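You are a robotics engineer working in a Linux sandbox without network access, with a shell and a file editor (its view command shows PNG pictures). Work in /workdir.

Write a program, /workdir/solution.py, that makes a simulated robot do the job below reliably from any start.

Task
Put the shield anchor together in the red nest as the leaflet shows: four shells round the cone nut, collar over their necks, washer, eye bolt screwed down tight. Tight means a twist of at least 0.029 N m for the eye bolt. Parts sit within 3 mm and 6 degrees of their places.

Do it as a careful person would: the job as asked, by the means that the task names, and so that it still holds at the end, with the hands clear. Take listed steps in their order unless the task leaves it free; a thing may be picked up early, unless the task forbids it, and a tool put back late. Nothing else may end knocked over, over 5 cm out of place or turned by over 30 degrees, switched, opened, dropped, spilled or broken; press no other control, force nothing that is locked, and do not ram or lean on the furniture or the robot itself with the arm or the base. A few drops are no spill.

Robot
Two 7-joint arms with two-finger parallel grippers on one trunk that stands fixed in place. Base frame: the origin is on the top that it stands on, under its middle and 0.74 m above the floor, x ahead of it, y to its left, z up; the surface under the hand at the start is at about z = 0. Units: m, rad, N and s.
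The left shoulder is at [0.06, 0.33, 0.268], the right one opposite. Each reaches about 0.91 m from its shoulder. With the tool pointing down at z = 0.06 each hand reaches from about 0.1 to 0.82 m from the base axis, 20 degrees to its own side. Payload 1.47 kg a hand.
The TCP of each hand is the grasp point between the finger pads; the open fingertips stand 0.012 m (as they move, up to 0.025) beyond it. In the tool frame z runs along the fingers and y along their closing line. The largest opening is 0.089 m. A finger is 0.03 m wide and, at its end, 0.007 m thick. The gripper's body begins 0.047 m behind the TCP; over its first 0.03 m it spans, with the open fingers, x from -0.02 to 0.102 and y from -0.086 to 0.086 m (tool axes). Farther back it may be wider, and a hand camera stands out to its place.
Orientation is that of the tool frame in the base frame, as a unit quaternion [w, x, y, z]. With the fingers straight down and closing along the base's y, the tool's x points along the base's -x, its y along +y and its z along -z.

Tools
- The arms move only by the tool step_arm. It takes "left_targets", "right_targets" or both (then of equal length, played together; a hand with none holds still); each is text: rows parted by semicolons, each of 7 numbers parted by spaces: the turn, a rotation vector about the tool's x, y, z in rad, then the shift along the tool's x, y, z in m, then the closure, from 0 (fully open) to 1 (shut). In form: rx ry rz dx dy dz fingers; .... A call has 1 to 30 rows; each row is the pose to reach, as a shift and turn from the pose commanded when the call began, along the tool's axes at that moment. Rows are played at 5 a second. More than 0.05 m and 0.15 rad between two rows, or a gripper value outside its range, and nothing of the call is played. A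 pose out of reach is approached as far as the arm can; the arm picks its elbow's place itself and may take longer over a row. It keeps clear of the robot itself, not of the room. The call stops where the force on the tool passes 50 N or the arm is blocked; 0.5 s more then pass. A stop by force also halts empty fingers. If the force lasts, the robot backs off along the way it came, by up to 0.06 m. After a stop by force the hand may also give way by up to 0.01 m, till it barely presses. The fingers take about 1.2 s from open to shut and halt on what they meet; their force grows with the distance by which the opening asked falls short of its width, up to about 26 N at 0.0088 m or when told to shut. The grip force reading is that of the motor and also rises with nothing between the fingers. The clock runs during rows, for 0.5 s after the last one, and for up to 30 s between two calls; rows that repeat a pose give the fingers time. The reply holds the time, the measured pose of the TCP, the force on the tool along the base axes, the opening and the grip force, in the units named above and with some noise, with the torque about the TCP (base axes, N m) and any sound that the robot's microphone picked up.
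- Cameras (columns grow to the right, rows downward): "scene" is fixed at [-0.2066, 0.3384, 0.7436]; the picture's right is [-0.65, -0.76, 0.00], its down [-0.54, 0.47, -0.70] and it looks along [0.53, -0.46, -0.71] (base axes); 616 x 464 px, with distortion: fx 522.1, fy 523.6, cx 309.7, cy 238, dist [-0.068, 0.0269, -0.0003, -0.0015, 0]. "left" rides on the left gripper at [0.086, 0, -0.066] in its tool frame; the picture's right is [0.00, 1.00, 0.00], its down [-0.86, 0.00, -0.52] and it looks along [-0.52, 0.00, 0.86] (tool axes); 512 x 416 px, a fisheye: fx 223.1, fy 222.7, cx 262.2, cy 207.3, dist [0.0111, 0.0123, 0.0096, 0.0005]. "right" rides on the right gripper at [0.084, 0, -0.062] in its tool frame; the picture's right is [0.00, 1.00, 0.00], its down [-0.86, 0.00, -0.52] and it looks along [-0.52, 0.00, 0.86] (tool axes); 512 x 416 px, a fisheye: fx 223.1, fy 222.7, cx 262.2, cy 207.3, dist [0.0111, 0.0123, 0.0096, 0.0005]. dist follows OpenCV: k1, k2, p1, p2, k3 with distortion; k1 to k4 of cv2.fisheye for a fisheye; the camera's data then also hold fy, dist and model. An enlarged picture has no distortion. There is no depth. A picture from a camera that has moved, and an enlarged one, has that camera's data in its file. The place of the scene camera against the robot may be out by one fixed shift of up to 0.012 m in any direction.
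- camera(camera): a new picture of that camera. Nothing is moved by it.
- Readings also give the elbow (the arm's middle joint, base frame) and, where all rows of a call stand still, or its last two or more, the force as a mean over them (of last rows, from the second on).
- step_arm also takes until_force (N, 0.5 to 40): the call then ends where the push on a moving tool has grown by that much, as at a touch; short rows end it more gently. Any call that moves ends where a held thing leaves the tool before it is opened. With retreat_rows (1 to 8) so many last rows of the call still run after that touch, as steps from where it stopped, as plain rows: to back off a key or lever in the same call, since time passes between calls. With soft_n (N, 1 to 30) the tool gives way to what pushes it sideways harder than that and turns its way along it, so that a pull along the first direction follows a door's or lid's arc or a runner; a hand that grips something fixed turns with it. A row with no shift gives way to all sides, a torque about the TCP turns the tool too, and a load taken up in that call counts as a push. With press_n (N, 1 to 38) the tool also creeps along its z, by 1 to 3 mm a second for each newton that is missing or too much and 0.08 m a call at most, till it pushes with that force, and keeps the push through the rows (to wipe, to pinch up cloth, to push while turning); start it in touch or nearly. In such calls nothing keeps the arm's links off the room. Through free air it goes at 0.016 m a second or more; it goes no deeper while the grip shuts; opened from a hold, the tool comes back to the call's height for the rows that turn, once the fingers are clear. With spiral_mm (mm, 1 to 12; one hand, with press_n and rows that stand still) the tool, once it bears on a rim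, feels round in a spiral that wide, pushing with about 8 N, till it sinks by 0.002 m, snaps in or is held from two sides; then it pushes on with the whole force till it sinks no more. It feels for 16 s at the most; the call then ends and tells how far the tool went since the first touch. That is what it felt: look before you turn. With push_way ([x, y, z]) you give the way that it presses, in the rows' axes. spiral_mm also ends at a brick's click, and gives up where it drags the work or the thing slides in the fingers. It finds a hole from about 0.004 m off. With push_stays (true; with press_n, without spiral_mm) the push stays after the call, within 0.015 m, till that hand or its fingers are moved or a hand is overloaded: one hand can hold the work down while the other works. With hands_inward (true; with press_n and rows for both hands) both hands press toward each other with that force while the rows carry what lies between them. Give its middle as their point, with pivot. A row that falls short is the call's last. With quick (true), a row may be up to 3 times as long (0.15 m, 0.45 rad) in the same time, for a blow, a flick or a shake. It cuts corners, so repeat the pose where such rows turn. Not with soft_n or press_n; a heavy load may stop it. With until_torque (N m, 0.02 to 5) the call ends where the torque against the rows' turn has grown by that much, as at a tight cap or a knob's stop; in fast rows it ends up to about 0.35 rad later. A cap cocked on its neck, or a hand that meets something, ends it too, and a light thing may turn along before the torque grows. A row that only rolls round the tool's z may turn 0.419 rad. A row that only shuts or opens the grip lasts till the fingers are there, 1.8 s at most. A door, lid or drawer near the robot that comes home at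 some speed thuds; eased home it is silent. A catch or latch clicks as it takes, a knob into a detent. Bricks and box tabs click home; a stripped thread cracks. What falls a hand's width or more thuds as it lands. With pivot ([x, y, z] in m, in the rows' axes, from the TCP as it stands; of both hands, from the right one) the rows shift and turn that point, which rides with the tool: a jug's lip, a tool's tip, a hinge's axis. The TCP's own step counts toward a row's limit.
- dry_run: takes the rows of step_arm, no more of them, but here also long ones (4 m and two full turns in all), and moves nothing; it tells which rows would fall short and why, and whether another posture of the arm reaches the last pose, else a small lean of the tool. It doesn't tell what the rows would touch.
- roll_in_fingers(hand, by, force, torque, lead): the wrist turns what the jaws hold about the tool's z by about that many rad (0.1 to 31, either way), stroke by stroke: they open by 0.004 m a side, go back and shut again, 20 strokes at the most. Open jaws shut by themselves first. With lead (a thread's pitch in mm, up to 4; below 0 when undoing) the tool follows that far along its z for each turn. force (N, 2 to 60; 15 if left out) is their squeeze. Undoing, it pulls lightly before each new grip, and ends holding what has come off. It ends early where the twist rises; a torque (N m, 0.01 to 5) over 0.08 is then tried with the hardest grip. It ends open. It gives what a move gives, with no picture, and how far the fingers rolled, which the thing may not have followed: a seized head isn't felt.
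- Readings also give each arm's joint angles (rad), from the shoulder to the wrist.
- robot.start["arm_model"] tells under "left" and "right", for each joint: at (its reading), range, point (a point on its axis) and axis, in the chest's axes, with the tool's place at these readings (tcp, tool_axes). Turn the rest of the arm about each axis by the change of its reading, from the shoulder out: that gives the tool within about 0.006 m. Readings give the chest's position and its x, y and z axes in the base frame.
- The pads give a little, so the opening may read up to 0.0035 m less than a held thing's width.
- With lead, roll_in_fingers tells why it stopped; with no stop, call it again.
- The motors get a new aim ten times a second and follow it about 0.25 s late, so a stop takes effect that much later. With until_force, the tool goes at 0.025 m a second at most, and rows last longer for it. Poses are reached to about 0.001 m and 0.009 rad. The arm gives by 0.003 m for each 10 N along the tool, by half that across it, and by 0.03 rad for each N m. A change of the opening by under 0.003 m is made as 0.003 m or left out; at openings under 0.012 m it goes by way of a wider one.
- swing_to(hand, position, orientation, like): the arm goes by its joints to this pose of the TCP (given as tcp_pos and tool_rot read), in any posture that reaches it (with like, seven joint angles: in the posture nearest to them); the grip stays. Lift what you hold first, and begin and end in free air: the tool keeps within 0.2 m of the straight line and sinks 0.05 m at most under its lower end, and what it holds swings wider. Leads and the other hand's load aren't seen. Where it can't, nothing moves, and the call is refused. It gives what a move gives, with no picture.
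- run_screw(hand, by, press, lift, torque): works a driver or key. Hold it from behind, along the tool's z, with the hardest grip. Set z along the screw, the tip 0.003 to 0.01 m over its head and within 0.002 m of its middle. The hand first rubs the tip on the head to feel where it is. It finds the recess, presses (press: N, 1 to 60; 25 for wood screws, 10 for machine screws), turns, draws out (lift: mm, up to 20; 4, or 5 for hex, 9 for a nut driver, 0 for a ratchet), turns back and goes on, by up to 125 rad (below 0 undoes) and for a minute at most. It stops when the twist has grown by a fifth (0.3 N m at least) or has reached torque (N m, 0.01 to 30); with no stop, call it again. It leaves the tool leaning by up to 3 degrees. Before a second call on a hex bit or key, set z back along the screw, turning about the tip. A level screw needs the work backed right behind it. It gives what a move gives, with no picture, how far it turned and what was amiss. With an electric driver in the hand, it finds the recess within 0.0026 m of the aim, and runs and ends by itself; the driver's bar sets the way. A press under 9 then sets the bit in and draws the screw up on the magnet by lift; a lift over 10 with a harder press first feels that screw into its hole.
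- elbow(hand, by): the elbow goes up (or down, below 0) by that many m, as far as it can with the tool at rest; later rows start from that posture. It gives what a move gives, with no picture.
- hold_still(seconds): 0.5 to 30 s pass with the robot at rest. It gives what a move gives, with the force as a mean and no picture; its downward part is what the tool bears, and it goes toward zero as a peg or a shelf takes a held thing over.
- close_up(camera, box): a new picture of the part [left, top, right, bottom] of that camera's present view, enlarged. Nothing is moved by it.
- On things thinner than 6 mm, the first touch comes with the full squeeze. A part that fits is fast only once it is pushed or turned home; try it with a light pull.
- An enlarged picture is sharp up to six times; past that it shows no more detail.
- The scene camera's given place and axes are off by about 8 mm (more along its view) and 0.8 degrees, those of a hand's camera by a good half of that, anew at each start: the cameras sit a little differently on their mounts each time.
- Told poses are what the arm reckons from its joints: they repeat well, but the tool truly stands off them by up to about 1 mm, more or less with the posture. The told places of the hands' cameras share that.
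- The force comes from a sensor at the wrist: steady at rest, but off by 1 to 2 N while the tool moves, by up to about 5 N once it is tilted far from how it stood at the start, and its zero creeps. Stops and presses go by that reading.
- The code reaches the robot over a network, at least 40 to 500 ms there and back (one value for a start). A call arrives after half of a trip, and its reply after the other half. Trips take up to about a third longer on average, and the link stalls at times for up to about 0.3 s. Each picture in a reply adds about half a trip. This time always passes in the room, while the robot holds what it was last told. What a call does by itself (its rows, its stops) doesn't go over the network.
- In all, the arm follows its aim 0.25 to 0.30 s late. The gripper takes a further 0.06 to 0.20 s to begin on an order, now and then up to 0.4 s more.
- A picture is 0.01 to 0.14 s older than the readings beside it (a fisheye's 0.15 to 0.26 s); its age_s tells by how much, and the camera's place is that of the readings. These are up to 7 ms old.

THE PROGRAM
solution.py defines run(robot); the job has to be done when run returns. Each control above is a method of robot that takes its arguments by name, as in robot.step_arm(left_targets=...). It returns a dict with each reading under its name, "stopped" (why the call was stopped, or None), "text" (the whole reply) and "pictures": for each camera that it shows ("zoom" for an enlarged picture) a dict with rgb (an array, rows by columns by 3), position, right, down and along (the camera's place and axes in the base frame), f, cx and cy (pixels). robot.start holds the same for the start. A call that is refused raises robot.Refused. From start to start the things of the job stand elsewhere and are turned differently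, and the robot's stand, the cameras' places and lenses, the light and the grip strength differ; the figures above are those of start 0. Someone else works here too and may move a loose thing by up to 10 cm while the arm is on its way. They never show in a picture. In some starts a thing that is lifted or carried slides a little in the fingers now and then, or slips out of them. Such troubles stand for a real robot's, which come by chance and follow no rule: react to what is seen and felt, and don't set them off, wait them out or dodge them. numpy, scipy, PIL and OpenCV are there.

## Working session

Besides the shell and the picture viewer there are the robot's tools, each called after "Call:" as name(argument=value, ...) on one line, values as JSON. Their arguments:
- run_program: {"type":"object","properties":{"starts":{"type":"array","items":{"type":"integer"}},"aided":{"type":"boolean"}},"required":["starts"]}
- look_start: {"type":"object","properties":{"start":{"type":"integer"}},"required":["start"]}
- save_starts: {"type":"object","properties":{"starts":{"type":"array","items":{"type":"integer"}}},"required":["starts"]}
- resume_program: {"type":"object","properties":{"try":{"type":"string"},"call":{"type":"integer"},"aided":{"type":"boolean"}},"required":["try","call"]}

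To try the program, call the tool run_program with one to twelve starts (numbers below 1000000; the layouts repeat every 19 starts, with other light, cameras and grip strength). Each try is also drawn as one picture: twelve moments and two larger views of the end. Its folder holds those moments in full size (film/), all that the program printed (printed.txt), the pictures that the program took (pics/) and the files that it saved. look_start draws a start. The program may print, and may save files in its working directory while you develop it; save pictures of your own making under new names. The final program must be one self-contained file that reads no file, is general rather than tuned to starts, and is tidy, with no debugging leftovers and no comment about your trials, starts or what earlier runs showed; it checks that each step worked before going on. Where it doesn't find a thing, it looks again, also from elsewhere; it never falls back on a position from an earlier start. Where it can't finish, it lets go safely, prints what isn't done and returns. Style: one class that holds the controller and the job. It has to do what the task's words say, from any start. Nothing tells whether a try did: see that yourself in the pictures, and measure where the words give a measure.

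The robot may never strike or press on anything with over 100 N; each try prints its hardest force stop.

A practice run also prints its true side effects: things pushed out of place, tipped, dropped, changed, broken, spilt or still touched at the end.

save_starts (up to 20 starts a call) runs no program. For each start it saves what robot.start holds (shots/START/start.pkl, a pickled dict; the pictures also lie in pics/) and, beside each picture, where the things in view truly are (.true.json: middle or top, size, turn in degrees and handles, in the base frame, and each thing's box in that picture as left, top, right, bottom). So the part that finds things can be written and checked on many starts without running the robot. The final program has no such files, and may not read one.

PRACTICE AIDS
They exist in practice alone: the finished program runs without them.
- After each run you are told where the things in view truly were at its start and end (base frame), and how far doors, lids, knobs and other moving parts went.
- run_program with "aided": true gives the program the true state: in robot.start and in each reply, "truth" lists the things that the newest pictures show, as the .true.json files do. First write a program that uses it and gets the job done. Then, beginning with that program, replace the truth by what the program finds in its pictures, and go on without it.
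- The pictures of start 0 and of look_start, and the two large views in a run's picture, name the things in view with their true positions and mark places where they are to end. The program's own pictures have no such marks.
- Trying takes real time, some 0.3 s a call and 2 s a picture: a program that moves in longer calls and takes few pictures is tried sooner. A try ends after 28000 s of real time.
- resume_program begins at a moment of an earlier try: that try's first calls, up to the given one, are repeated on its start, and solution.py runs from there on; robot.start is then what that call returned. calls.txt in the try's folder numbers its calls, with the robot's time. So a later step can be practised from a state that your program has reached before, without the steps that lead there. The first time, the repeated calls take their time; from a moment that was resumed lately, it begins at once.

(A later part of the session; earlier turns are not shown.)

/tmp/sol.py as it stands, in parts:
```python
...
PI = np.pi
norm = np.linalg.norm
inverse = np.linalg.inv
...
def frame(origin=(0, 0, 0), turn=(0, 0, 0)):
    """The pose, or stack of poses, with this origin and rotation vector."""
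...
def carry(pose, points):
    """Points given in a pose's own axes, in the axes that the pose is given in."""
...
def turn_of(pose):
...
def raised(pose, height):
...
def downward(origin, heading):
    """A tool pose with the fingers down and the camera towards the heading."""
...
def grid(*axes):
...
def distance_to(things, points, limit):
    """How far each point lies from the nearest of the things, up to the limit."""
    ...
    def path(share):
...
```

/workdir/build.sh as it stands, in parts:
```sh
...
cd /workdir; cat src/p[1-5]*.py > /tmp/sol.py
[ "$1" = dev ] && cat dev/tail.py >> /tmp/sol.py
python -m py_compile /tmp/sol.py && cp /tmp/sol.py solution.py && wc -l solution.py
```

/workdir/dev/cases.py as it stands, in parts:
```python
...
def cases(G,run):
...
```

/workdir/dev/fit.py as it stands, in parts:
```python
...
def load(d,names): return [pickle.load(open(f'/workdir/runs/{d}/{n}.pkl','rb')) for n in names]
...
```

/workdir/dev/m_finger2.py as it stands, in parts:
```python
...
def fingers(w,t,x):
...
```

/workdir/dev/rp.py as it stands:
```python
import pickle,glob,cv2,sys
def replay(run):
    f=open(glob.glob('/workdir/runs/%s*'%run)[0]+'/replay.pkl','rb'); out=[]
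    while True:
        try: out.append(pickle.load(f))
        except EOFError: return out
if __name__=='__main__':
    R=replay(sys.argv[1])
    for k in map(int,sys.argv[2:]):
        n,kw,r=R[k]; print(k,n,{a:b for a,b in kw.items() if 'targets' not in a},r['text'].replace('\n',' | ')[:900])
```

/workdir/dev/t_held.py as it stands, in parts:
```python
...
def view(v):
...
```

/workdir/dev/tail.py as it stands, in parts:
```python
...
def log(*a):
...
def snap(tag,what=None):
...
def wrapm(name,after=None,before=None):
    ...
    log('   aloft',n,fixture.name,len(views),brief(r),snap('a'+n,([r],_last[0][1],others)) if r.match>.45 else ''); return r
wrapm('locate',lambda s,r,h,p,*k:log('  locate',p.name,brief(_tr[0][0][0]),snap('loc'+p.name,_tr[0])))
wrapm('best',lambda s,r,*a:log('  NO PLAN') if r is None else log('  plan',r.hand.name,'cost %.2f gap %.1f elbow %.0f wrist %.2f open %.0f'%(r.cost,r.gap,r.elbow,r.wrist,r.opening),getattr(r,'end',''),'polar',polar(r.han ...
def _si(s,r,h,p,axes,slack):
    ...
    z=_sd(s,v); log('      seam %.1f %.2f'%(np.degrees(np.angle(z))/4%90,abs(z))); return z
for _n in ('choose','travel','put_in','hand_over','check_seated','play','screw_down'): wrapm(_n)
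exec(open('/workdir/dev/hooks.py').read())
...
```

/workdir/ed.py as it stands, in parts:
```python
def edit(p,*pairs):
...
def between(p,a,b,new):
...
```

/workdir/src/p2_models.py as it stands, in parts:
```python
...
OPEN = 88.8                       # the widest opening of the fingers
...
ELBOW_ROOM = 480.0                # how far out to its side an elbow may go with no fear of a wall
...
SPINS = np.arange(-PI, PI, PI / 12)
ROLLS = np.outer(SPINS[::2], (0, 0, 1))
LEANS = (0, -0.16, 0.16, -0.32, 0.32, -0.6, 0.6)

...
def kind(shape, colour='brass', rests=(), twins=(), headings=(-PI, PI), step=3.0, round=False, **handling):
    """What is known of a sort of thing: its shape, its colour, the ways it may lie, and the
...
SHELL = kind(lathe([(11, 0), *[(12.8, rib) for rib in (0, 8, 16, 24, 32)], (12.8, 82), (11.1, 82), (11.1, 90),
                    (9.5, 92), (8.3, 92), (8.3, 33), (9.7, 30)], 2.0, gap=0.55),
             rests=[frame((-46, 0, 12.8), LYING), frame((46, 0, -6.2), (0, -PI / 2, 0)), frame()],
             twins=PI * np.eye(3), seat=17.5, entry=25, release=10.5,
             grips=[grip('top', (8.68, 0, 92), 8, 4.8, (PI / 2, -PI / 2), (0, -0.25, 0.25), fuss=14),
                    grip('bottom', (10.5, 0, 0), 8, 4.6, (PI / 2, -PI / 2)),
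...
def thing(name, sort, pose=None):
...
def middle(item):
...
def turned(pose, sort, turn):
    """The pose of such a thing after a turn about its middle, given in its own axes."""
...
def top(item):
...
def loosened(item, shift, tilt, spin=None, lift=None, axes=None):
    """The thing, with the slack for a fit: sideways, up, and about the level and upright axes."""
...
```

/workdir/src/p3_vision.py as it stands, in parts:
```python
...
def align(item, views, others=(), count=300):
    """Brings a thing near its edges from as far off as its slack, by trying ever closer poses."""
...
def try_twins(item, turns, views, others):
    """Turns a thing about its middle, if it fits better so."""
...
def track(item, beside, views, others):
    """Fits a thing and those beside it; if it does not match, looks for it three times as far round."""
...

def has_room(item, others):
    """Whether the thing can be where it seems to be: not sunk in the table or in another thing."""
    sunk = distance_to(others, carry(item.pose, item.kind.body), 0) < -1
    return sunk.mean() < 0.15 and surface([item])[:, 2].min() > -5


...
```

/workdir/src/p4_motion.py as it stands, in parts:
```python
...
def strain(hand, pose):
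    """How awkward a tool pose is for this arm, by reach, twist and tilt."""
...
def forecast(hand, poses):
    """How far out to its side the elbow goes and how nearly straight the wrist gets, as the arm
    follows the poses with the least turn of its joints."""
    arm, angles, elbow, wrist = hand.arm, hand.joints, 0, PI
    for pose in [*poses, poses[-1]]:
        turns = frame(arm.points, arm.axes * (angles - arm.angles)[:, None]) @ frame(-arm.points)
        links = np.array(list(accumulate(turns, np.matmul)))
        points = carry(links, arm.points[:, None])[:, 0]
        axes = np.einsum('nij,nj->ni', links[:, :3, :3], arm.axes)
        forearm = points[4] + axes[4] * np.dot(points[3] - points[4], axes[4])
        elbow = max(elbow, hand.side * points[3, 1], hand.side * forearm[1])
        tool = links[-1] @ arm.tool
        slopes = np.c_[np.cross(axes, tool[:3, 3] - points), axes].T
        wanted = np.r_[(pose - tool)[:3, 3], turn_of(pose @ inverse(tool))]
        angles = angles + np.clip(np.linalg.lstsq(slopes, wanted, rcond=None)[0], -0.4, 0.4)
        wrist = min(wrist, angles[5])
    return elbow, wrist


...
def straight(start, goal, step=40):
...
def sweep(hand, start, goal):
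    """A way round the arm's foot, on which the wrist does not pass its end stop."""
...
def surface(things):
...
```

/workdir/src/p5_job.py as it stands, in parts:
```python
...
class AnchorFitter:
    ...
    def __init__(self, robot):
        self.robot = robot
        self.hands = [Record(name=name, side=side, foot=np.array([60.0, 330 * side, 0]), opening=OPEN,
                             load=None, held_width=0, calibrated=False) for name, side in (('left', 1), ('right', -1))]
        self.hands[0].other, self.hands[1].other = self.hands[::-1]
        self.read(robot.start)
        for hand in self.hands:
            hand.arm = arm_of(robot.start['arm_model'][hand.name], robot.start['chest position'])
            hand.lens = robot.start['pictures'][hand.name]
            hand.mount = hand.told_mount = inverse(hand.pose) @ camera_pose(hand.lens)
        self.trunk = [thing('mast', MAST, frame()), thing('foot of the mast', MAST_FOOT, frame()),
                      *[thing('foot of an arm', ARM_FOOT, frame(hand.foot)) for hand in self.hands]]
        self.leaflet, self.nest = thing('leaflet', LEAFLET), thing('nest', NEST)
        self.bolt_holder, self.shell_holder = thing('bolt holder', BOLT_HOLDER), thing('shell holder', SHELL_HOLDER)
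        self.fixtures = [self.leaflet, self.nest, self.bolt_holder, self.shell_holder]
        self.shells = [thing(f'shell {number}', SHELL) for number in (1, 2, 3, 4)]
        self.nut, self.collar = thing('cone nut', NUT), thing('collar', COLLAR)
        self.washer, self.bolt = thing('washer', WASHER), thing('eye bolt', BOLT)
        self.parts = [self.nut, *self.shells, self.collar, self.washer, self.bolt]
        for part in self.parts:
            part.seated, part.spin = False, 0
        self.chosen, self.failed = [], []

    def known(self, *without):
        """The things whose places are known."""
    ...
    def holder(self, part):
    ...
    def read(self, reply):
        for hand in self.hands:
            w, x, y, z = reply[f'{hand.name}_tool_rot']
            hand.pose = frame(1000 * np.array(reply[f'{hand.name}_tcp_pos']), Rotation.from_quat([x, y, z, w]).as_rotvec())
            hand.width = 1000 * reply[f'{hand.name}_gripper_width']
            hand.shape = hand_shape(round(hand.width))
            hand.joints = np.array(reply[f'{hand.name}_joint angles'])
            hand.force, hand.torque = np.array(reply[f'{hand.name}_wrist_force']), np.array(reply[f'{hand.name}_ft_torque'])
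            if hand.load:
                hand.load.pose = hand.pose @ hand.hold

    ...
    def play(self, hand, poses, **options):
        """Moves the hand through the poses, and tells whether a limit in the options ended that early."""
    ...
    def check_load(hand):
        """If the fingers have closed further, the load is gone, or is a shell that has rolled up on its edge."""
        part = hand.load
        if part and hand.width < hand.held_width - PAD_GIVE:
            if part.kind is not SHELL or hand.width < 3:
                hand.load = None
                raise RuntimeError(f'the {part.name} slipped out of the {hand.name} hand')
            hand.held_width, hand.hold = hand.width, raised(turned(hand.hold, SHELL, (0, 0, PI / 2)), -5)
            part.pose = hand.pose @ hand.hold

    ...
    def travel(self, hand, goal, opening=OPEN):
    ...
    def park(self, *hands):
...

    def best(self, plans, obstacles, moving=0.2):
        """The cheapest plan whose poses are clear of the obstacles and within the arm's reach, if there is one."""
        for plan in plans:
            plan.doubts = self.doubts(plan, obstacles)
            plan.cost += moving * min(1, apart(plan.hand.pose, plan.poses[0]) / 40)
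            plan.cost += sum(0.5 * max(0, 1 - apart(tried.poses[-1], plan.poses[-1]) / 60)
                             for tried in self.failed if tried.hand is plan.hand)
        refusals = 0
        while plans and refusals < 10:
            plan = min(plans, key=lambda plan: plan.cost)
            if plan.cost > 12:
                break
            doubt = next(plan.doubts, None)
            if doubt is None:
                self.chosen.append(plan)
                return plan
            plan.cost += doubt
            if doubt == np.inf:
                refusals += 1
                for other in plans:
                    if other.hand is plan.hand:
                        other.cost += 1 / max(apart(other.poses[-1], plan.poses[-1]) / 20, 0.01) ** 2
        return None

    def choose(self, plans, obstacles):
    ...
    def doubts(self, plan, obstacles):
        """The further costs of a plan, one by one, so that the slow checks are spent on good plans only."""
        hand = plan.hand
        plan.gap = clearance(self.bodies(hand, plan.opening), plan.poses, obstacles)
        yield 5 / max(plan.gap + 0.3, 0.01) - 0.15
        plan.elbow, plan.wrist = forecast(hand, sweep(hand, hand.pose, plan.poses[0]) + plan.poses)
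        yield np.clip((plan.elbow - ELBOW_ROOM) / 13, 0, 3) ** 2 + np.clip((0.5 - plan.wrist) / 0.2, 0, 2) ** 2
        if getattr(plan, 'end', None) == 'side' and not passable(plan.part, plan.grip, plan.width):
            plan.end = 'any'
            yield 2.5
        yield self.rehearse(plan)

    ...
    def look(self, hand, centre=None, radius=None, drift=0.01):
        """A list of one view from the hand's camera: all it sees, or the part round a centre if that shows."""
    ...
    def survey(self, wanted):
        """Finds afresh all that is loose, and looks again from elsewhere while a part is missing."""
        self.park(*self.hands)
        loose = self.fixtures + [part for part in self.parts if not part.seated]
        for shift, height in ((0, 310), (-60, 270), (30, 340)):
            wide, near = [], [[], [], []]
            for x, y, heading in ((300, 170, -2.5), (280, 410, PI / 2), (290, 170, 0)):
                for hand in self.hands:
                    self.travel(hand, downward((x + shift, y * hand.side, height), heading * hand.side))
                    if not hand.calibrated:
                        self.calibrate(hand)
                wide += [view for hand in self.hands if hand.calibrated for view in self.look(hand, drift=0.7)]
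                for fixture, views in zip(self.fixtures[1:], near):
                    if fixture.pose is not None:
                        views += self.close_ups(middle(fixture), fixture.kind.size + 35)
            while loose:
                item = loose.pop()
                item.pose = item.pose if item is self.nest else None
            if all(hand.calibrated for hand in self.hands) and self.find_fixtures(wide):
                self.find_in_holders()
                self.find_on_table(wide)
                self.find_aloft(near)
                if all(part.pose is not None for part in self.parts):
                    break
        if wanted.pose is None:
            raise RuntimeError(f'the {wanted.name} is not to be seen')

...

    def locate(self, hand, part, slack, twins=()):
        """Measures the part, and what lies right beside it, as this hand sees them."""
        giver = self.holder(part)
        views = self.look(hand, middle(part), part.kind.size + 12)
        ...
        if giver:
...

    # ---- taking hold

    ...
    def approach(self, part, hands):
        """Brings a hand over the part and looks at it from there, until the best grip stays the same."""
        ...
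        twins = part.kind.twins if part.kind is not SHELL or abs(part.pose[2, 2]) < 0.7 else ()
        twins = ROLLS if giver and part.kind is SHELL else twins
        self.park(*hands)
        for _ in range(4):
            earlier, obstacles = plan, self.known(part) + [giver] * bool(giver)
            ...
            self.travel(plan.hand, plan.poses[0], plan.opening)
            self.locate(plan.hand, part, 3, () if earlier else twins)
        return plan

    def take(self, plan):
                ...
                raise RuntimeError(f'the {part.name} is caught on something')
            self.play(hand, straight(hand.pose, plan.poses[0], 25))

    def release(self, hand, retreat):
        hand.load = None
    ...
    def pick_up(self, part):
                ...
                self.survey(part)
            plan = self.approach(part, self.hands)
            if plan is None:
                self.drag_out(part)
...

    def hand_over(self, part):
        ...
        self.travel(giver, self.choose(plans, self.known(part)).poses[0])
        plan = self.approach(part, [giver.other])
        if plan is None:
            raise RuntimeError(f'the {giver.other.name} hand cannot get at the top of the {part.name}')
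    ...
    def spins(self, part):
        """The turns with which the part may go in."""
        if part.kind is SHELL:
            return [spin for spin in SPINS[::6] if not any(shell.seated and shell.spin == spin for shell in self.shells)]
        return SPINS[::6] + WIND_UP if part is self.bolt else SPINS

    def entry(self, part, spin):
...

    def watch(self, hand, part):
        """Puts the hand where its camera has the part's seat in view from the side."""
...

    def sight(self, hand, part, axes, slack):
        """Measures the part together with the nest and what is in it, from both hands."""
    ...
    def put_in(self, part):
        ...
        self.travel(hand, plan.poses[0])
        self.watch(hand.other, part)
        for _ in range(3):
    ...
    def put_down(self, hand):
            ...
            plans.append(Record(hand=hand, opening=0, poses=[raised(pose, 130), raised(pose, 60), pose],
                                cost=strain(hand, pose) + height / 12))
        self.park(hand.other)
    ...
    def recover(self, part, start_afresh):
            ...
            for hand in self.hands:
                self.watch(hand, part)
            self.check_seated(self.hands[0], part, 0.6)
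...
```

```bash
cd /workdir/dev; cat > t_track.py <<'E'
from cases import *
import collections
src=''.join(open(f).read() for f in sorted(glob.glob('/workdir/%s/p[1-5]*.py'%sys.argv[1]))); G={}; exec(src,G); globals().update({k:v for k,v in G.items() if not k.startswith('__')})
res=collections.defaultdict(list); rng=np.random.default_rng(1); t0=time.time()
for run in ('025_start13','025_start9','025_start4'):
  for tag,k,item,views,others in cases(G,run):
    if tag=='track' and item.match>.65:
      true=item.pose
      for rep in range(2):
        item.pose=true; piv=frame(middle(item)); item.pose=piv@frame(rng.normal(0,(2.5,2.5,1)),rng.normal(0,(.015,.015,.05)))@inverse(piv)@true
        track(loosened(item,3,.02,.05,1.5),[],views,others)
        err=norm(carry(item.pose,item.kind.middle)-carry(true,item.kind.middle)); res[item.name].append((err,item.match))
for n,v in res.items():
    v=np.array(v); print(sys.argv[1],n,len(v),'bad',(v[:,0]>1).sum(),'median %.2f'%np.median(v[:,0]),'match %.2f'%v[:,1].mean(),v[v[:,0]>1].round(2).tolist())
print(time.time()-t0)
E
python t_track.py src_026 > /tmp/a.txt & python t_track.py src > /tmp/b.txt; wait; cat /tmp/a.txt /tmp/b.txt
```

```text
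src_026 NUT 38 bad 14 median 0.58 match 0.82 [[1.23, 0.75], [1.0, 0.92], [1.07, 0.92], [1.99, 0.78], [2.17, 0.77], [1.14, 0.91], [1.16, 0.89], [1.32, 0.84], [1.76, 0.86], [1.19, 0.85], [7.92, 0.29], [7.96, 0.34], [1.47, 0.84], [1.49, 0.85]]
src_026 SHELL 100 bad 67 median 1.54 match 0.84 [[3.36, 0.77], [2.61, 0.78], [3.13, 0.78], [2.04, 0.78], [1.31, 0.83], [1.14, 0.84], [2.64, 0.89], [3.29, 0.91], [4.48, 0.87], [1.15, 0.95], [3.1, 0.94], [3.16, 0.91], [3.55, 0.91], [3.1, 0.95], [3.36, 0.94], [3.44, 0.93], [4.29, 0.66], [1.51, 0.86], [1.54, 0.86], [2.41, 0.85], [2.89, 0.7], [1.4, 0.83], [1.88, 0.82], [1.2, 0.88], [1.96, 0.71], [8.52, 0.77], [2.3, 0.72], [2.69, 0.71], [5.01, 0.88], [3.98, 0.87], [1.53, 0.81], [2.09, 0.81], [3.14, 0.59], [2.63, 0.63], [3.33, 0.9], [3.71, 0.92], [3.77, 0.93], [4.19, 0.93], [1.18, 0.88], [1.25, 0.88], [1.17, 0.77], [4.02, 0.63], [2.59, 0.77], [3.41, 0.79], [3.04, 0.66], [1.22, 0.82], [1.56, 0.82], [1.67, 0.73], [1.5, 0.74], [3.06, 0.88], [4.84, 0.88], [3.46, 0.88], [3.15, 0.89], [2.08, 0.93], [1.32, 0.93], [2.31, 0.78], [2.41, 0.91], [1.16, 0.91], [1.13, 0.82], [1.2, 0.82], [2.33, 0.78], [2.29, 0.98], [1.84, 0.98], [1.93, 0.93], [2.2, 0.73], [1.5, 0.78], [1.76, 0.84]]
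src_026 COLLAR 38 bad 10 median 0.54 match 0.77 [[1.33, 0.7], [1.68, 0.71], [1.52, 0.69], [1.43, 0.68], [1.06, 0.68], [2.86, 0.67], [1.73, 0.83], [1.62, 0.83], [1.51, 0.9], [1.55, 0.91]]
src_026 WASHER 16 bad 1 median 0.55 match 0.91 [[1.79, 0.85]]
src_026 BOLT 44 bad 7 median 0.39 match 0.79 [[3.55, 0.65], [3.83, 0.68], [1.64, 0.81], [1.74, 0.86], [1.19, 0.72], [1.9, 0.75], [1.93, 0.76]]
164.06469583511353
src NUT 38 bad 13 median 0.57 match 0.81 [[1.18, 0.74], [1.12, 0.9], [1.18, 0.92], [2.7, 0.75], [1.14, 0.91], [1.21, 0.9], [1.45, 0.85], [1.57, 0.88], [6.58, 0.4], [5.25, 0.33], [1.03, 0.86], [1.42, 0.82], [1.39, 0.84]]
src SHELL 100 bad 76 median 1.73 match 0.83 [[3.33, 0.77], [2.18, 0.79], [2.32, 0.78], [3.38, 0.78], [1.13, 0.83], [1.56, 0.84], [4.69, 0.79], [1.39, 0.85], [4.26, 0.85], [2.24, 0.86], [1.62, 0.85], [2.41, 0.95], [3.08, 0.93], [3.57, 0.88], [3.32, 0.9], [1.04, 0.82], [1.17, 0.83], [4.81, 0.89], [4.05, 0.91], [3.23, 0.91], [4.36, 0.88], [1.44, 0.83], [1.94, 0.81], [1.99, 0.81], [3.68, 0.84], [4.11, 0.81], [4.58, 0.74], [1.69, 0.85], [1.92, 0.82], [1.29, 0.69], [2.91, 0.71], [3.84, 0.7], [5.25, 0.7], [1.23, 0.88], [1.63, 0.87], [1.73, 0.82], [1.02, 0.84], [4.82, 0.82], [3.62, 0.86], [2.33, 0.8], [1.53, 0.79], [1.71, 0.7], [4.11, 0.91], [4.3, 0.91], [3.58, 0.9], [4.45, 0.89], [1.29, 0.86], [1.34, 0.86], [1.38, 0.77], [3.36, 0.76], [2.31, 0.74], [1.9, 0.85], [2.08, 0.78], [1.58, 0.73], [1.72, 0.73], [3.27, 0.86], [3.88, 0.86], [3.11, 0.86], [2.01, 0.86], [2.01, 0.89], [2.07, 0.91], [2.1, 0.79], [2.5, 0.89], [1.47, 0.9], [1.62, 0.79], [2.77, 0.81], [1.79, 0.95], [1.33, 0.95], [1.89, 0.9], [1.81, 0.9], [2.71, 0.77], [1.23, 0.78], [1.1, 0.81], [2.22, 0.82], [1.23, 0.87], [1.36, 0.86]]
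src COLLAR 38 bad 12 median 0.54 match 0.76 [[1.03, 0.67], [1.61, 0.72], [1.3, 0.74], [1.57, 0.72], [1.08, 0.66], [1.05, 0.71], [1.27, 0.71], [1.9, 0.62], [1.73, 0.83], [1.65, 0.83], [1.48, 0.89], [1.52, 0.9]]
src WASHER 16 bad 2 median 0.46 match 0.90 [[1.66, 0.84], [1.12, 0.79]]
src BOLT 44 bad 8 median 0.45 match 0.79 [[3.3, 0.67], [3.83, 0.66], [1.32, 0.79], [2.03, 0.86], [1.29, 0.79], [2.03, 0.63], [1.92, 0.74], [1.92, 0.75]]
194.31566286087036
```

```bash
cd /workdir; python - <<'E'
import sys,glob,re,numpy as np
sys.path.insert(0,'dev')
from rp import replay
for d in sorted(glob.glob('runs/02[356]_*')):
    R=replay(d.split('/')[1]+('' if False else ''))if False else None
    import pickle
    f=open(d+'/replay.pkl','rb'); m={'left':(0,),'right':(0,)}; e={'left':0,'right':0}; k=0
    while True:
        try: n,kw,r=pickle.load(f)
        except EOFError: break
        for h in m:
            if h+'_joint angles' in r:
                m[h]=max(m[h],(r[h+'_joint angles'][3],k,[round(1000*x) for x in r[h+'_tcp_pos']])); e[h]=max(e[h],abs(r[h+'_elbow'][1]))
        k+=1
    print(d[5:],m['left'],m['right'],e)
E
```

```text
023_start0 (3.0, 196, [215, 190, 121]) (3.133, 338, [274, -291, 29]) {'left': 0.481, 'right': 0.4911}
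023_start1 (3.163, 428, [168, 204, 121]) (2.496, 632, [316, -221, 271]) {'left': 0.5592, 'right': 0.4399}
023_start10 (2.969, 218, [192, 131, 121]) (2.501, 156, [329, -354, 282]) {'left': 0.4598, 'right': 0.5109}
023_start11 (2.937, 173, [302, 282, 123]) (3.021, 51, [301, -295, 52]) {'left': 0.4929, 'right': 0.507}
023_start12 (3.107, 176, [174, 182, 123]) (2.922, 330, [305, -206, 44]) {'left': 0.5429, 'right': 0.507}
023_start18 (3.004, 261, [228, 178, 123]) (3.163, 382, [-19, -152, 33]) {'left': 0.491, 'right': 0.584}
023_start3 (2.691, 172, [356, 208, 124]) (3.122, 293, [253, -227, 42]) {'left': 0.4349, 'right': 0.5021}
023_start4 (2.724, 221, [325, 150, 124]) (3.033, 337, [81, -138, 34]) {'left': 0.4361, 'right': 0.5679}
023_start6 (3.161, 178, [160, 209, 123]) (2.705, 293, [369, -176, 44]) {'left': 0.6071, 'right': 0.4281}
023_start7 (2.875, 176, [322, 310, 122]) (2.499, 383, [277, -410, 308]) {'left': 0.4339, 'right': 0.4389}
023_start8 (2.77, 348, [262, 77, 28]) (2.752, 44, [42, -533, 146]) {'left': 0.4999, 'right': 0.5141}
023_start9 (2.457, 22, [280, 410, 310]) (2.489, 22, [280, -409, 310]) {'left': 0.542, 'right': 0.358}
025_start1 (3.161, 172, [168, 204, 123]) (2.498, 159, [329, -353, 283]) {'left': 0.5261, 'right': 0.538}
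025_start13 (3.121, 231, [143, 173, 122]) (3.093, 572, [197, -303, 46]) {'left': 0.4991, 'right': 0.5042}
025_start14 (3.084, 328, [168, 134, 35]) (2.491, 345, [279, -410, 310]) {'left': 0.4949, 'right': 0.4391}
025_start15 (3.156, 204, [188, 232, 123]) (2.709, 288, [346, -145, 29]) {'left': 0.466, 'right': 0.4321}
025_start16 (3.026, 266, [125, 174, 31]) (3.026, 299, [266, -193, 44]) {'left': 0.494, 'right': 0.4329}
025_start17 (2.951, 217, [294, 365, 121]) (2.73, 371, [338, -118, 66]) {'left': 0.4369, 'right': 0.478}
025_start2 (2.492, 20, [280, 410, 310]) (2.485, 23, [280, -410, 310]) {'left': 0.526, 'right': 0.4318}
025_start3 (3.126, 464, [262, 160, 48]) (2.491, 417, [279, -410, 309]) {'left': 0.5081, 'right': 0.441}
025_start4 (2.702, 381, [355, 205, 122]) (2.498, 209, [323, -358, 269]) {'left': 0.4361, 'right': 0.4529}
025_start5 (2.74, 112, [399, 93, 233]) (3.121, 400, [229, -153, 145]) {'left': 0.4388, 'right': 0.5289}
025_start7 (2.487, 3, [280, 410, 310]) (2.491, 23, [280, -410, 310]) {'left': 0.435, 'right': 0.433}
025_start9 (2.916, 172, [302, 249, 122]) (2.55, 254, [368, -98, 29]) {'left': 0.539, 'right': 0.4329}
026_start0 (2.868, 177, [276, 161, 121]) (3.119, 354, [273, -294, 29]) {'left': 0.4469, 'right': 0.439}
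026_start13 (2.95, 314, [153, 107, 122]) (2.803, 505, [134, -12, 71]) {'left': 0.4691, 'right': 0.5042}
026_start14 (3.007, 85, [277, 292, 124]) (2.494, 354, [280, -411, 308]) {'left': 0.4949, 'right': 0.435}
026_start16 (3.016, 577, [267, 163, 29]) (2.642, 157, [355, -333, 276]) {'left': 0.494, 'right': 0.4402}
026_start17 (2.96, 156, [295, 365, 121]) (2.567, 320, [81, 16, 30]) {'left': 0.434, 'right': 0.4342}
026_start2 (3.019, 91, [269, 254, 122]) (2.758, 771, [447, -227, 141]) {'left': 0.526, 'right': 0.4708}
026_start3 (2.726, 159, [356, 211, 121]) (3.126, 464, [253, -228, 44]) {'left': 0.474, 'right': 0.6009}
026_start5 (2.697, 301, [220, 411, 270]) (2.73, 51, [324, -399, 35]) {'left': 0.466, 'right': 0.5289}
026_start7 (2.986, 483, [154, 185, 32]) (2.972, 112, [311, -252, 50]) {'left': 0.456, 'right': 0.4359}
026_start9 (2.92, 91, [302, 249, 121]) (2.559, 722, [450, -299, 28]) {'left': 0.539, 'right': 0.4562}
```

```bash
cd /workdir; python - <<'E'
from ed import *
P='src/p3_vision.py'
edit(P,'''def has_room(''','''def brass_only(view):
    """The view, blind to all edges but those of brass things."""
    redness = cv2.GaussianBlur(view.image[..., 1], (0, 0), 1.5)
    brass = np.uint8(redness > np.percentile(redness, 25) + 0.16)
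    return Record(**{**vars(view), 'fields': {}, 'blind': cv2.dilate(brass, np.ones((5, 5))) == 0})


def search_in_hand(hand, views):
    """How a shell best lies between the pads: it may have slid or swung, and be any way round."""
    found = [thing('', SHELL, hand.pose @ turned(hand.hold, SHELL, turn)) for turn in [(0, 0, 0), *SHELL.twins]]
    for item in found:
        item.axes, item.slack = frame(middle(item), turn_of(hand.pose)), np.array([9, 0.7, 5, 0.2, 0.2, 0.005])
        align(item, views, count=4000)
        item.axes, item.slack = frame(middle(item), turn_of(hand.pose)), np.array([1.5, 0.7, 1.5, 0.1, 0.03, 0.005])
        track(item, [], views, [])
    return max(found, key=lambda item: item.match)


def has_room(''')
edit('src/p2_models.py','ROLLS = np.outer(SPINS[::2], (0, 0, 1))\n','')
P='src/p4_motion.py'
edit(P,'''    """How far out to its side the elbow goes and how nearly straight the wrist gets, as the arm
    follows the poses with the least turn of its joints."""
    arm, angles, elbow, wrist = hand.arm, hand.joints, 0, PI''','''    """How far out to its side the elbow goes, how sharply it folds and how nearly straight the wrist
    gets, as the arm follows the poses with the least turn of its joints."""
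    arm, angles, elbow, fold, wrist = hand.arm, hand.joints, 0, 0, PI''')
edit(P,'''        wrist = min(wrist, angles[5])
    return elbow, wrist''','''        fold, wrist = max(fold, angles[3]), min(wrist, angles[5])
    return elbow, fold, wrist''')
P='src/p5_job.py'
edit(P,'''        plan.elbow, plan.wrist = forecast(hand, sweep(hand, hand.pose, plan.poses[0]) + plan.poses)
        yield np.clip((plan.elbow - ELBOW_ROOM) / 13, 0, 3) ** 2 + np.clip((0.5 - plan.wrist) / 0.2, 0, 2) ** 2
''','''        plan.elbow, plan.fold, plan.wrist = forecast(hand, sweep(hand, hand.pose, plan.poses[0]) + plan.poses)
        excess = (plan.elbow - ELBOW_ROOM) / 13, (plan.fold - 3) / 0.1, (0.5 - plan.wrist) / 0.2
        yield np.sum(np.clip(excess, 0, (3, 2, 2)) ** 2)
''')
edit(P,'''            hand.joints = np.array(reply[f'{hand.name}_joint angles'])
''','''            hand.joints, hand.elbow = np.array(reply[f'{hand.name}_joint angles']), reply[f'{hand.name}_elbow']
''')
edit(P,'''hand.held_width, hand.hold = hand.width, raised(turned(hand.hold, SHELL, (0, 0, PI / 2)), -5)''','''hand.held_width, hand.hold = hand.width, turned(hand.hold, SHELL, (0, 0, PI / 2))''')
edit(P,'''    def best(self''','''    def tuck_in(self, hand):
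        """Lifts an elbow that has swung far out to its side."""
        if 1000 * hand.side * hand.elbow[1] > ELBOW_ROOM + 40:
            self.read(self.robot.elbow(hand=hand.name, by=0.1))

    def best(self''')
between(P,'    def locate(self','    # ---- taking hold','''    def watch(self, hand, focus, headings, distances):
        """Puts the hand where its camera has the focus in view from the side."""
        plans = []
        for heading, distance in grid(hand.side * np.radians(headings), distances):
            pose = downward(focus + distance * np.array([np.cos(heading), np.sin(heading), 0.75]), heading)
            plans.append(Record(hand=hand, opening=OPEN, poses=[pose], cost=strain(hand, pose) + distance / 200))
        self.travel(hand, self.choose(plans, [*self.known(), hand.other]).poses[0])

    def views_of(self, hand, part):
        """Close views of the part from this hand, and from the one that holds it."""
        giver = self.holder(part)
        views = self.look(hand, middle(part), part.kind.size + 12)
        if part.kind is SHELL or giver:
            views += self.look(hand, top(part), 30)
        if giver:
            views += self.look(giver, middle(part), part.kind.size + 12, 2)
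        return [brass_only(view) if giver and part.kind is SHELL else view for view in views]

    def locate(self, hand, part, slack, twins=()):
        """Measures the part, and what lies right beside it, as this hand sees them."""
        giver, views = self.holder(part), self.views_of(hand, part)
        beside = [loosened(item, 1.5, 0.002, 0.02, 0.3) for item in self.fixtures[1:]
                  if item.pose is not None and distance_to([item], surface([part]), 20).min() < 20]
        found = loosened(Record(**vars(part)), slack, slack / (50 if giver else 150), slack / 60, slack if giver else 0.05)
        track(found, beside, views, self.known(part, *beside))
        try_twins(found, twins, views, self.known(part))
        self.believe(part, found, 0.48)

    def inspect_shell(self, giver):
        """Has the other hand look from the side at how a shell lies in the fingers."""
        self.watch(giver.other, middle(giver.load), (150, 165, 180, 195), (80, 110))
        self.believe(giver.load, search_in_hand(giver, self.views_of(giver.other, giver.load)), 0.55)

    def believe(self, part, found, least_match):
        if found.match < least_match:
            raise RuntimeError(f'the {part.name} is not where it was')
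        part.pose, giver = found.pose, self.holder(part)
        if giver:
            giver.hold = inverse(giver.pose) @ part.pose

''')
edit(P,'''        twins = ROLLS if giver and part.kind is SHELL else twins
        self.park(*hands)
''','''        slack = 1.5 if giver and part.kind is SHELL else 3
''')
edit(P,'self.locate(plan.hand, part, 3, () if earlier else twins)','self.locate(plan.hand, part, slack, () if earlier else twins)')
edit(P,'''            plan = self.approach(part, self.hands)
''','''            self.park(*self.hands)
            plan = self.approach(part, self.hands)
''')
edit(P,'''        plan = self.approach(part, [giver.other])
''','''        if part.kind is SHELL:
            self.inspect_shell(giver)
        plan = self.approach(part, [giver.other])
''')
edit(P,'''            self.play(hand, straight(hand.pose, plan.poses[0], 25))
''','''            self.play(hand, straight(hand.pose, plan.poses[0], 25))
            self.tuck_in(hand)
''')
between(P,'''    def watch(self, hand, part):''','    def sight(','''    def watch_seat(self, hand, part):
        focus = np.r_[self.nest.pose[:2, 3], 60 if part is self.nut else 110]
        self.watch(hand, focus, (60, 75, 90, 105, 120), (215, 260))

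''')
edit(P,'self.watch(hand.other, part)','self.watch_seat(hand.other, part)')
edit(P,'self.watch(hand, part)','self.watch_seat(hand, part)')
edit(P,'cost=strain(hand, pose) + height / 12))','cost=strain(hand, pose) + height / 12 + np.hypot(x - 320, y) / 400))')
edit(P,'''        for hand in self.hands:
            if not hand.load and hand.opening < OPEN:''','''        for hand in self.hands:
            self.tuck_in(hand)
            if not hand.load and hand.opening < OPEN:''')
T='dev/tail.py'
edit(T,"'cost %.2f gap %.1f elbow %.0f wrist %.2f open %.0f'%(r.cost,r.gap,r.elbow,r.wrist,r.opening)","'cost %.2f gap %.1f elbow %.0f fold %.2f wrist %.2f open %.0f'%(r.cost,r.gap,r.elbow,r.fold,r.wrist,r.opening)")
edit(T,"wrapm('locate',","""_sh=search_in_hand
def search_in_hand(hand,views):
    r=_sh(hand,views); h=inverse(hand.pose)@r.pose
    log('  inhand',len(views),'mid',carry(h,SHELL.middle),'axis',h[:3,2].round(2).tolist(),'roll %.0f m%.2f'%(np.degrees(np.arctan2(h[1,0],h[2,0])),r.match),'was',carry(hand.hold,SHELL.middle),snap('inhand',([r],views,[]))); return r
wrapm('tuck_in',lambda s,r,h:getattr(h,'e0',0)>.52 and log('  TUCKED',h.name,h.e0,h.elbow),lambda s,h:setattr(h,'e0',abs(h.elbow[1])))
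wrapm('locate',""")
edit(T,"for _n in ('choose',","for _n in ('believe','choose',")
E
grep -n "twins" src/p5_job.py; grep -n "self.park" src/p5_job.py
```

```text
355:    def locate(self, hand, part, slack, twins=()):
362:        try_twins(found, twins, views, self.known(part))
405:        twins = part.kind.twins if part.kind is not SHELL or abs(part.pose[2, 2]) < 0.7 else ()
415:            self.locate(plan.hand, part, slack, () if earlier else twins)
252:        self.park(*self.hands)
413:                self.park(plan.hand.other)
462:        self.park(*self.hands)
478:            self.park(*self.hands)
494:        self.park(giver.other)
509:        self.park(giver)
564:        self.park(hand.other)
622:        self.park(*self.hands)
730:        self.park(hand.other)
752:            self.park(*self.hands)
777:        self.park(*self.hands)
```

```bash
cd /workdir && ls && wc -l src/*.py && cat build.sh && cat dev/tail.py
```

```text
__pycache__
build.sh
cases
data
dev
ed.py
lg.py
mont.py
pics
runs
shots
solution.py
src
src_025
src_026
st.py
start0
v
  182 src/p1_geometry.py
  152 src/p2_models.py
  427 src/p3_vision.py
  152 src/p4_motion.py
  800 src/p5_job.py
 1713 total
#!/bin/bash
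# ./build.sh dev | final
cd /workdir; cat src/p[1-5]*.py > /tmp/sol.py
[ "$1" = dev ] && cat dev/tail.py >> /tmp/sol.py
python -m py_compile /tmp/sol.py && cp /tmp/sol.py solution.py && wc -l solution.py


# ===== development only =====
import os, sys, time, pickle, traceback
sys.path.insert(0,'/workdir')
np.set_printoptions(precision=1,suppress=True,linewidth=200)
_LOG=[None]; _T=[0]; _N=[0]; _TRUTH={}; _CALLS=[0]
def log(*a):
    if _LOG[0] is None: _LOG[0]=open('log.txt','w',buffering=1)
    print('%5.0f #%d'%(_T[0],_CALLS[0]),*a,file=_LOG[0])
def deg(T): return np.r_[T[:3,3],np.degrees(turn_of(T))]
def brief(t):
    if t.pose is None: return 'None'
    z=t.pose[:3,2]; return '%s tilt(%.1f %.1f %+d) hd%.0f m%.2f/%d'%(t.pose[:3,3],*np.degrees(np.arcsin(z[:2])),round(z[2]),np.degrees(heading_of(t.pose[:,0] if abs(z[2])>.7 else z)),t.match,getattr(t,'seen',0))
class Proxy:
    def __init__(s,robot): s._r=robot; s.start=robot.start; s.Refused=robot.Refused; s._f=open('replay.pkl','wb'); s._dump('start',{},robot.start)
    def _dump(s,name,kw,r):
        r=dict(r)
        if r.get('pictures'): r['pictures']={k:dict(p,rgb=cv2.imencode('.png',np.ascontiguousarray(p['rgb']))[1]) for k,p in r['pictures'].items()}
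        pickle.dump((name,kw,r),s._f); s._f.flush()
    def __getattr__(s,name):
        def call(**kw):
            _CALLS[0]+=1
            try: r=getattr(s._r,name)(**kw)
            except s.Refused as e: log('REFUSED',name,e); raise
            s._dump(name,kw,r); _T[0]=r.get('t',_T[0])
            if name=='dry_run' and 'fall short' in r['text']: log('   dry:',r['text'][:170])
            elif r.get('stopped'): log('   stop:',str(r['stopped'])[:120])
            for k,v in r.items():
                if 'sound' in k or 'heard' in k: log('   SOUND',k,v)
            return r
        return call
def draw(view,things,others=()):
    im=np.ascontiguousarray((255*(view.lens['rgb'][:,:,::-1]/255.)**.75).astype(np.uint8))
    for i,t in enumerate(things):
        e=visible_edges(t,view,[*[o for o in things if o is not t],*others,*view.hands])
        if len(e):
            for u in edge_pixels(view,e,t.pose)[1]: cv2.circle(im,(int(u[0]*16),int(u[1]*16)),14,[(0,255,0),(255,255,0),(255,0,255)][min(i,1+i%2)],-1,cv2.LINE_AA,4)
    return im
_last=[None]; _fit=fit
def fit(things,views,reaches,others=()):
    r=_fit(things,views,reaches,others); _last[0]=(things,r or views,others); return r
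def snap(tag,what=None):
    from mont import montage
    things,views,others=what or _last[0]; _N[0]+=1; os.makedirs('dbg',exist_ok=True)
    if views: montage([draw(v,things,others) for v in views],'dbg/%03d_%s.jpg'%(_N[0],tag.replace(' ','')),min(len(views),4),(512,512))
    return '[%d]'%_N[0]
def wrapm(name,after=None,before=None):
    f=getattr(AnchorFitter,name)
    def g(s,*a,**k):
        if before: before(s,*a,**k)
        try: r=f(s,*a,**k)
        except RuntimeError as e:
            if not getattr(e,'told',0): log('TROUBLE in',name,':',e,snap('trouble') if name in('locate',) else ''); e.told=1
            raise
        if after: after(s,r,*a,**k)
        return r
    setattr(AnchorFitter,name,g)
_search=search
def search(sort,cells,wide,close,others):
    r=_search(sort,cells,wide,close,others); n=[k for k,v in globals().items() if v is sort][0]
    if r.match>.3 and close is not wide: log('   search',n,brief(r),'M%.2f'%r.merit,snap('s'+n,([r],close,others)) if r.match>.45 else '')
    return r
def _sv(s,r,*a):
    for t in s.fixtures+s.parts: log('  ',t.name,brief(t))
wrapm('survey',_sv,lambda s,w:log('survey for',w.name))
wrapm('calibrate',lambda s,r,h:log('  cal',h.name,'%.2f'%_last[0][0][0].match,deg(inverse(h.told_mount)@h.mount)))
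_tr=[None]; _track=track
def track(item,beside,views,others):
    _track(item,beside,views,others); _tr[0]=([item,*beside],_last[0][1] if views else [],others)
_sa=search_aloft
def search_aloft(sort,fixture,views,others):
    r=_sa(sort,fixture,views,others); n=[k for k,v in globals().items() if v is sort][0]
    log('   aloft',n,fixture.name,len(views),brief(r),snap('a'+n,([r],_last[0][1],others)) if r.match>.45 else ''); return r
_sh=search_in_hand
def search_in_hand(hand,views):
    r=_sh(hand,views); h=inverse(hand.pose)@r.pose
    log('  inhand',len(views),'mid',carry(h,SHELL.middle),'axis',h[:3,2].round(2).tolist(),'roll %.0f m%.2f'%(np.degrees(np.arctan2(h[1,0],h[2,0])),r.match),'was',carry(hand.hold,SHELL.middle),snap('inhand',([r],views,[]))); return r
wrapm('tuck_in',lambda s,r,h:getattr(h,'e0',0)>.52 and log('  TUCKED',h.name,h.e0,h.elbow),lambda s,h:setattr(h,'e0',abs(h.elbow[1])))
wrapm('locate',lambda s,r,h,p,*k:log('  locate',p.name,brief(_tr[0][0][0]),snap('loc'+p.name,_tr[0])))
wrapm('best',lambda s,r,*a:log('  NO PLAN') if r is None else log('  plan',r.hand.name,'cost %.2f gap %.1f elbow %.0f fold %.2f wrist %.2f open %.0f'%(r.cost,r.gap,r.elbow,r.fold,r.wrist,r.opening),getattr(r,'end',''),'polar',polar(r.hand,r.poses[-1])*(1,57.3,1,57.3,57.3,57.3)))
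def _si(s,r,h,p,axes,slack):
    log('  sight',p.name,brief(p),'nest',brief(s.nest),('slid %s'%deg(inverse(h.hold)@inverse(h.pose)@p.pose) if h.load else ''),snap('sight'+p.name))
    log('      tops',*['%s/%.2f'%(top(t)-s.nest.pose[:3,3],t.match) for t in s.stack() if t is not p])
wrapm('sight',_si)
wrapm('feel',lambda s,r,h,g,*a:r and log('  touched; to go',g[:3,3]-h.pose[:3,3],'tcp z %.1f'%h.pose[2,3]))
wrapm('take',lambda s,r,p:log('  took',p.part.name,p.end,p.hand.name,'FLIPPED'*int(p.hand.hold[0,2]<-.5),'w%.1f'%p.hand.width))
wrapm('drag_out',None,lambda s,p:log('DRAG',p.name))
wrapm('release',None,lambda s,h,r:log('  release',h.name,brief(h.load) if h.load else '','F',h.force))
wrapm('install',None,lambda s,p:log('INSTALL',p.name))
wrapm('turn_eye',lambda s,r,h,a,*k,**kw:log('  turned %.0f'%np.degrees(a),k,kw,'twist',r,'F',h.force))
wrapm('bolt_gap',lambda s,r,h:log('  GAP %.2f'%r))
wrapm('seam_turn',lambda s,r,h:log('  SEAMS %.1f'%np.degrees(r),snap('seam')))
wrapm('recover',None,lambda s,p,a:log('RECOVER',p.name,a))
wrapm('put_down',None,lambda s,h:log('PUT DOWN'))
_sd=seam_direction
def seam_direction(s,v):
    z=_sd(s,v); log('      seam %.1f %.2f'%(np.degrees(np.angle(z))/4%90,abs(z))); return z
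for _n in ('believe','choose','travel','put_in','hand_over','check_seated','play','screw_down'): wrapm(_n)
exec(open('/workdir/dev/hooks.py').read())
def run(robot):
    t0=time.time()
    try: main(Proxy(robot))
    except Exception: log(traceback.format_exc()); print(traceback.format_exc()[-600:])
    print('t=%.0f real=%.0f cpu=%.0f'%(_T[0],time.time()-t0,time.process_time()))
```

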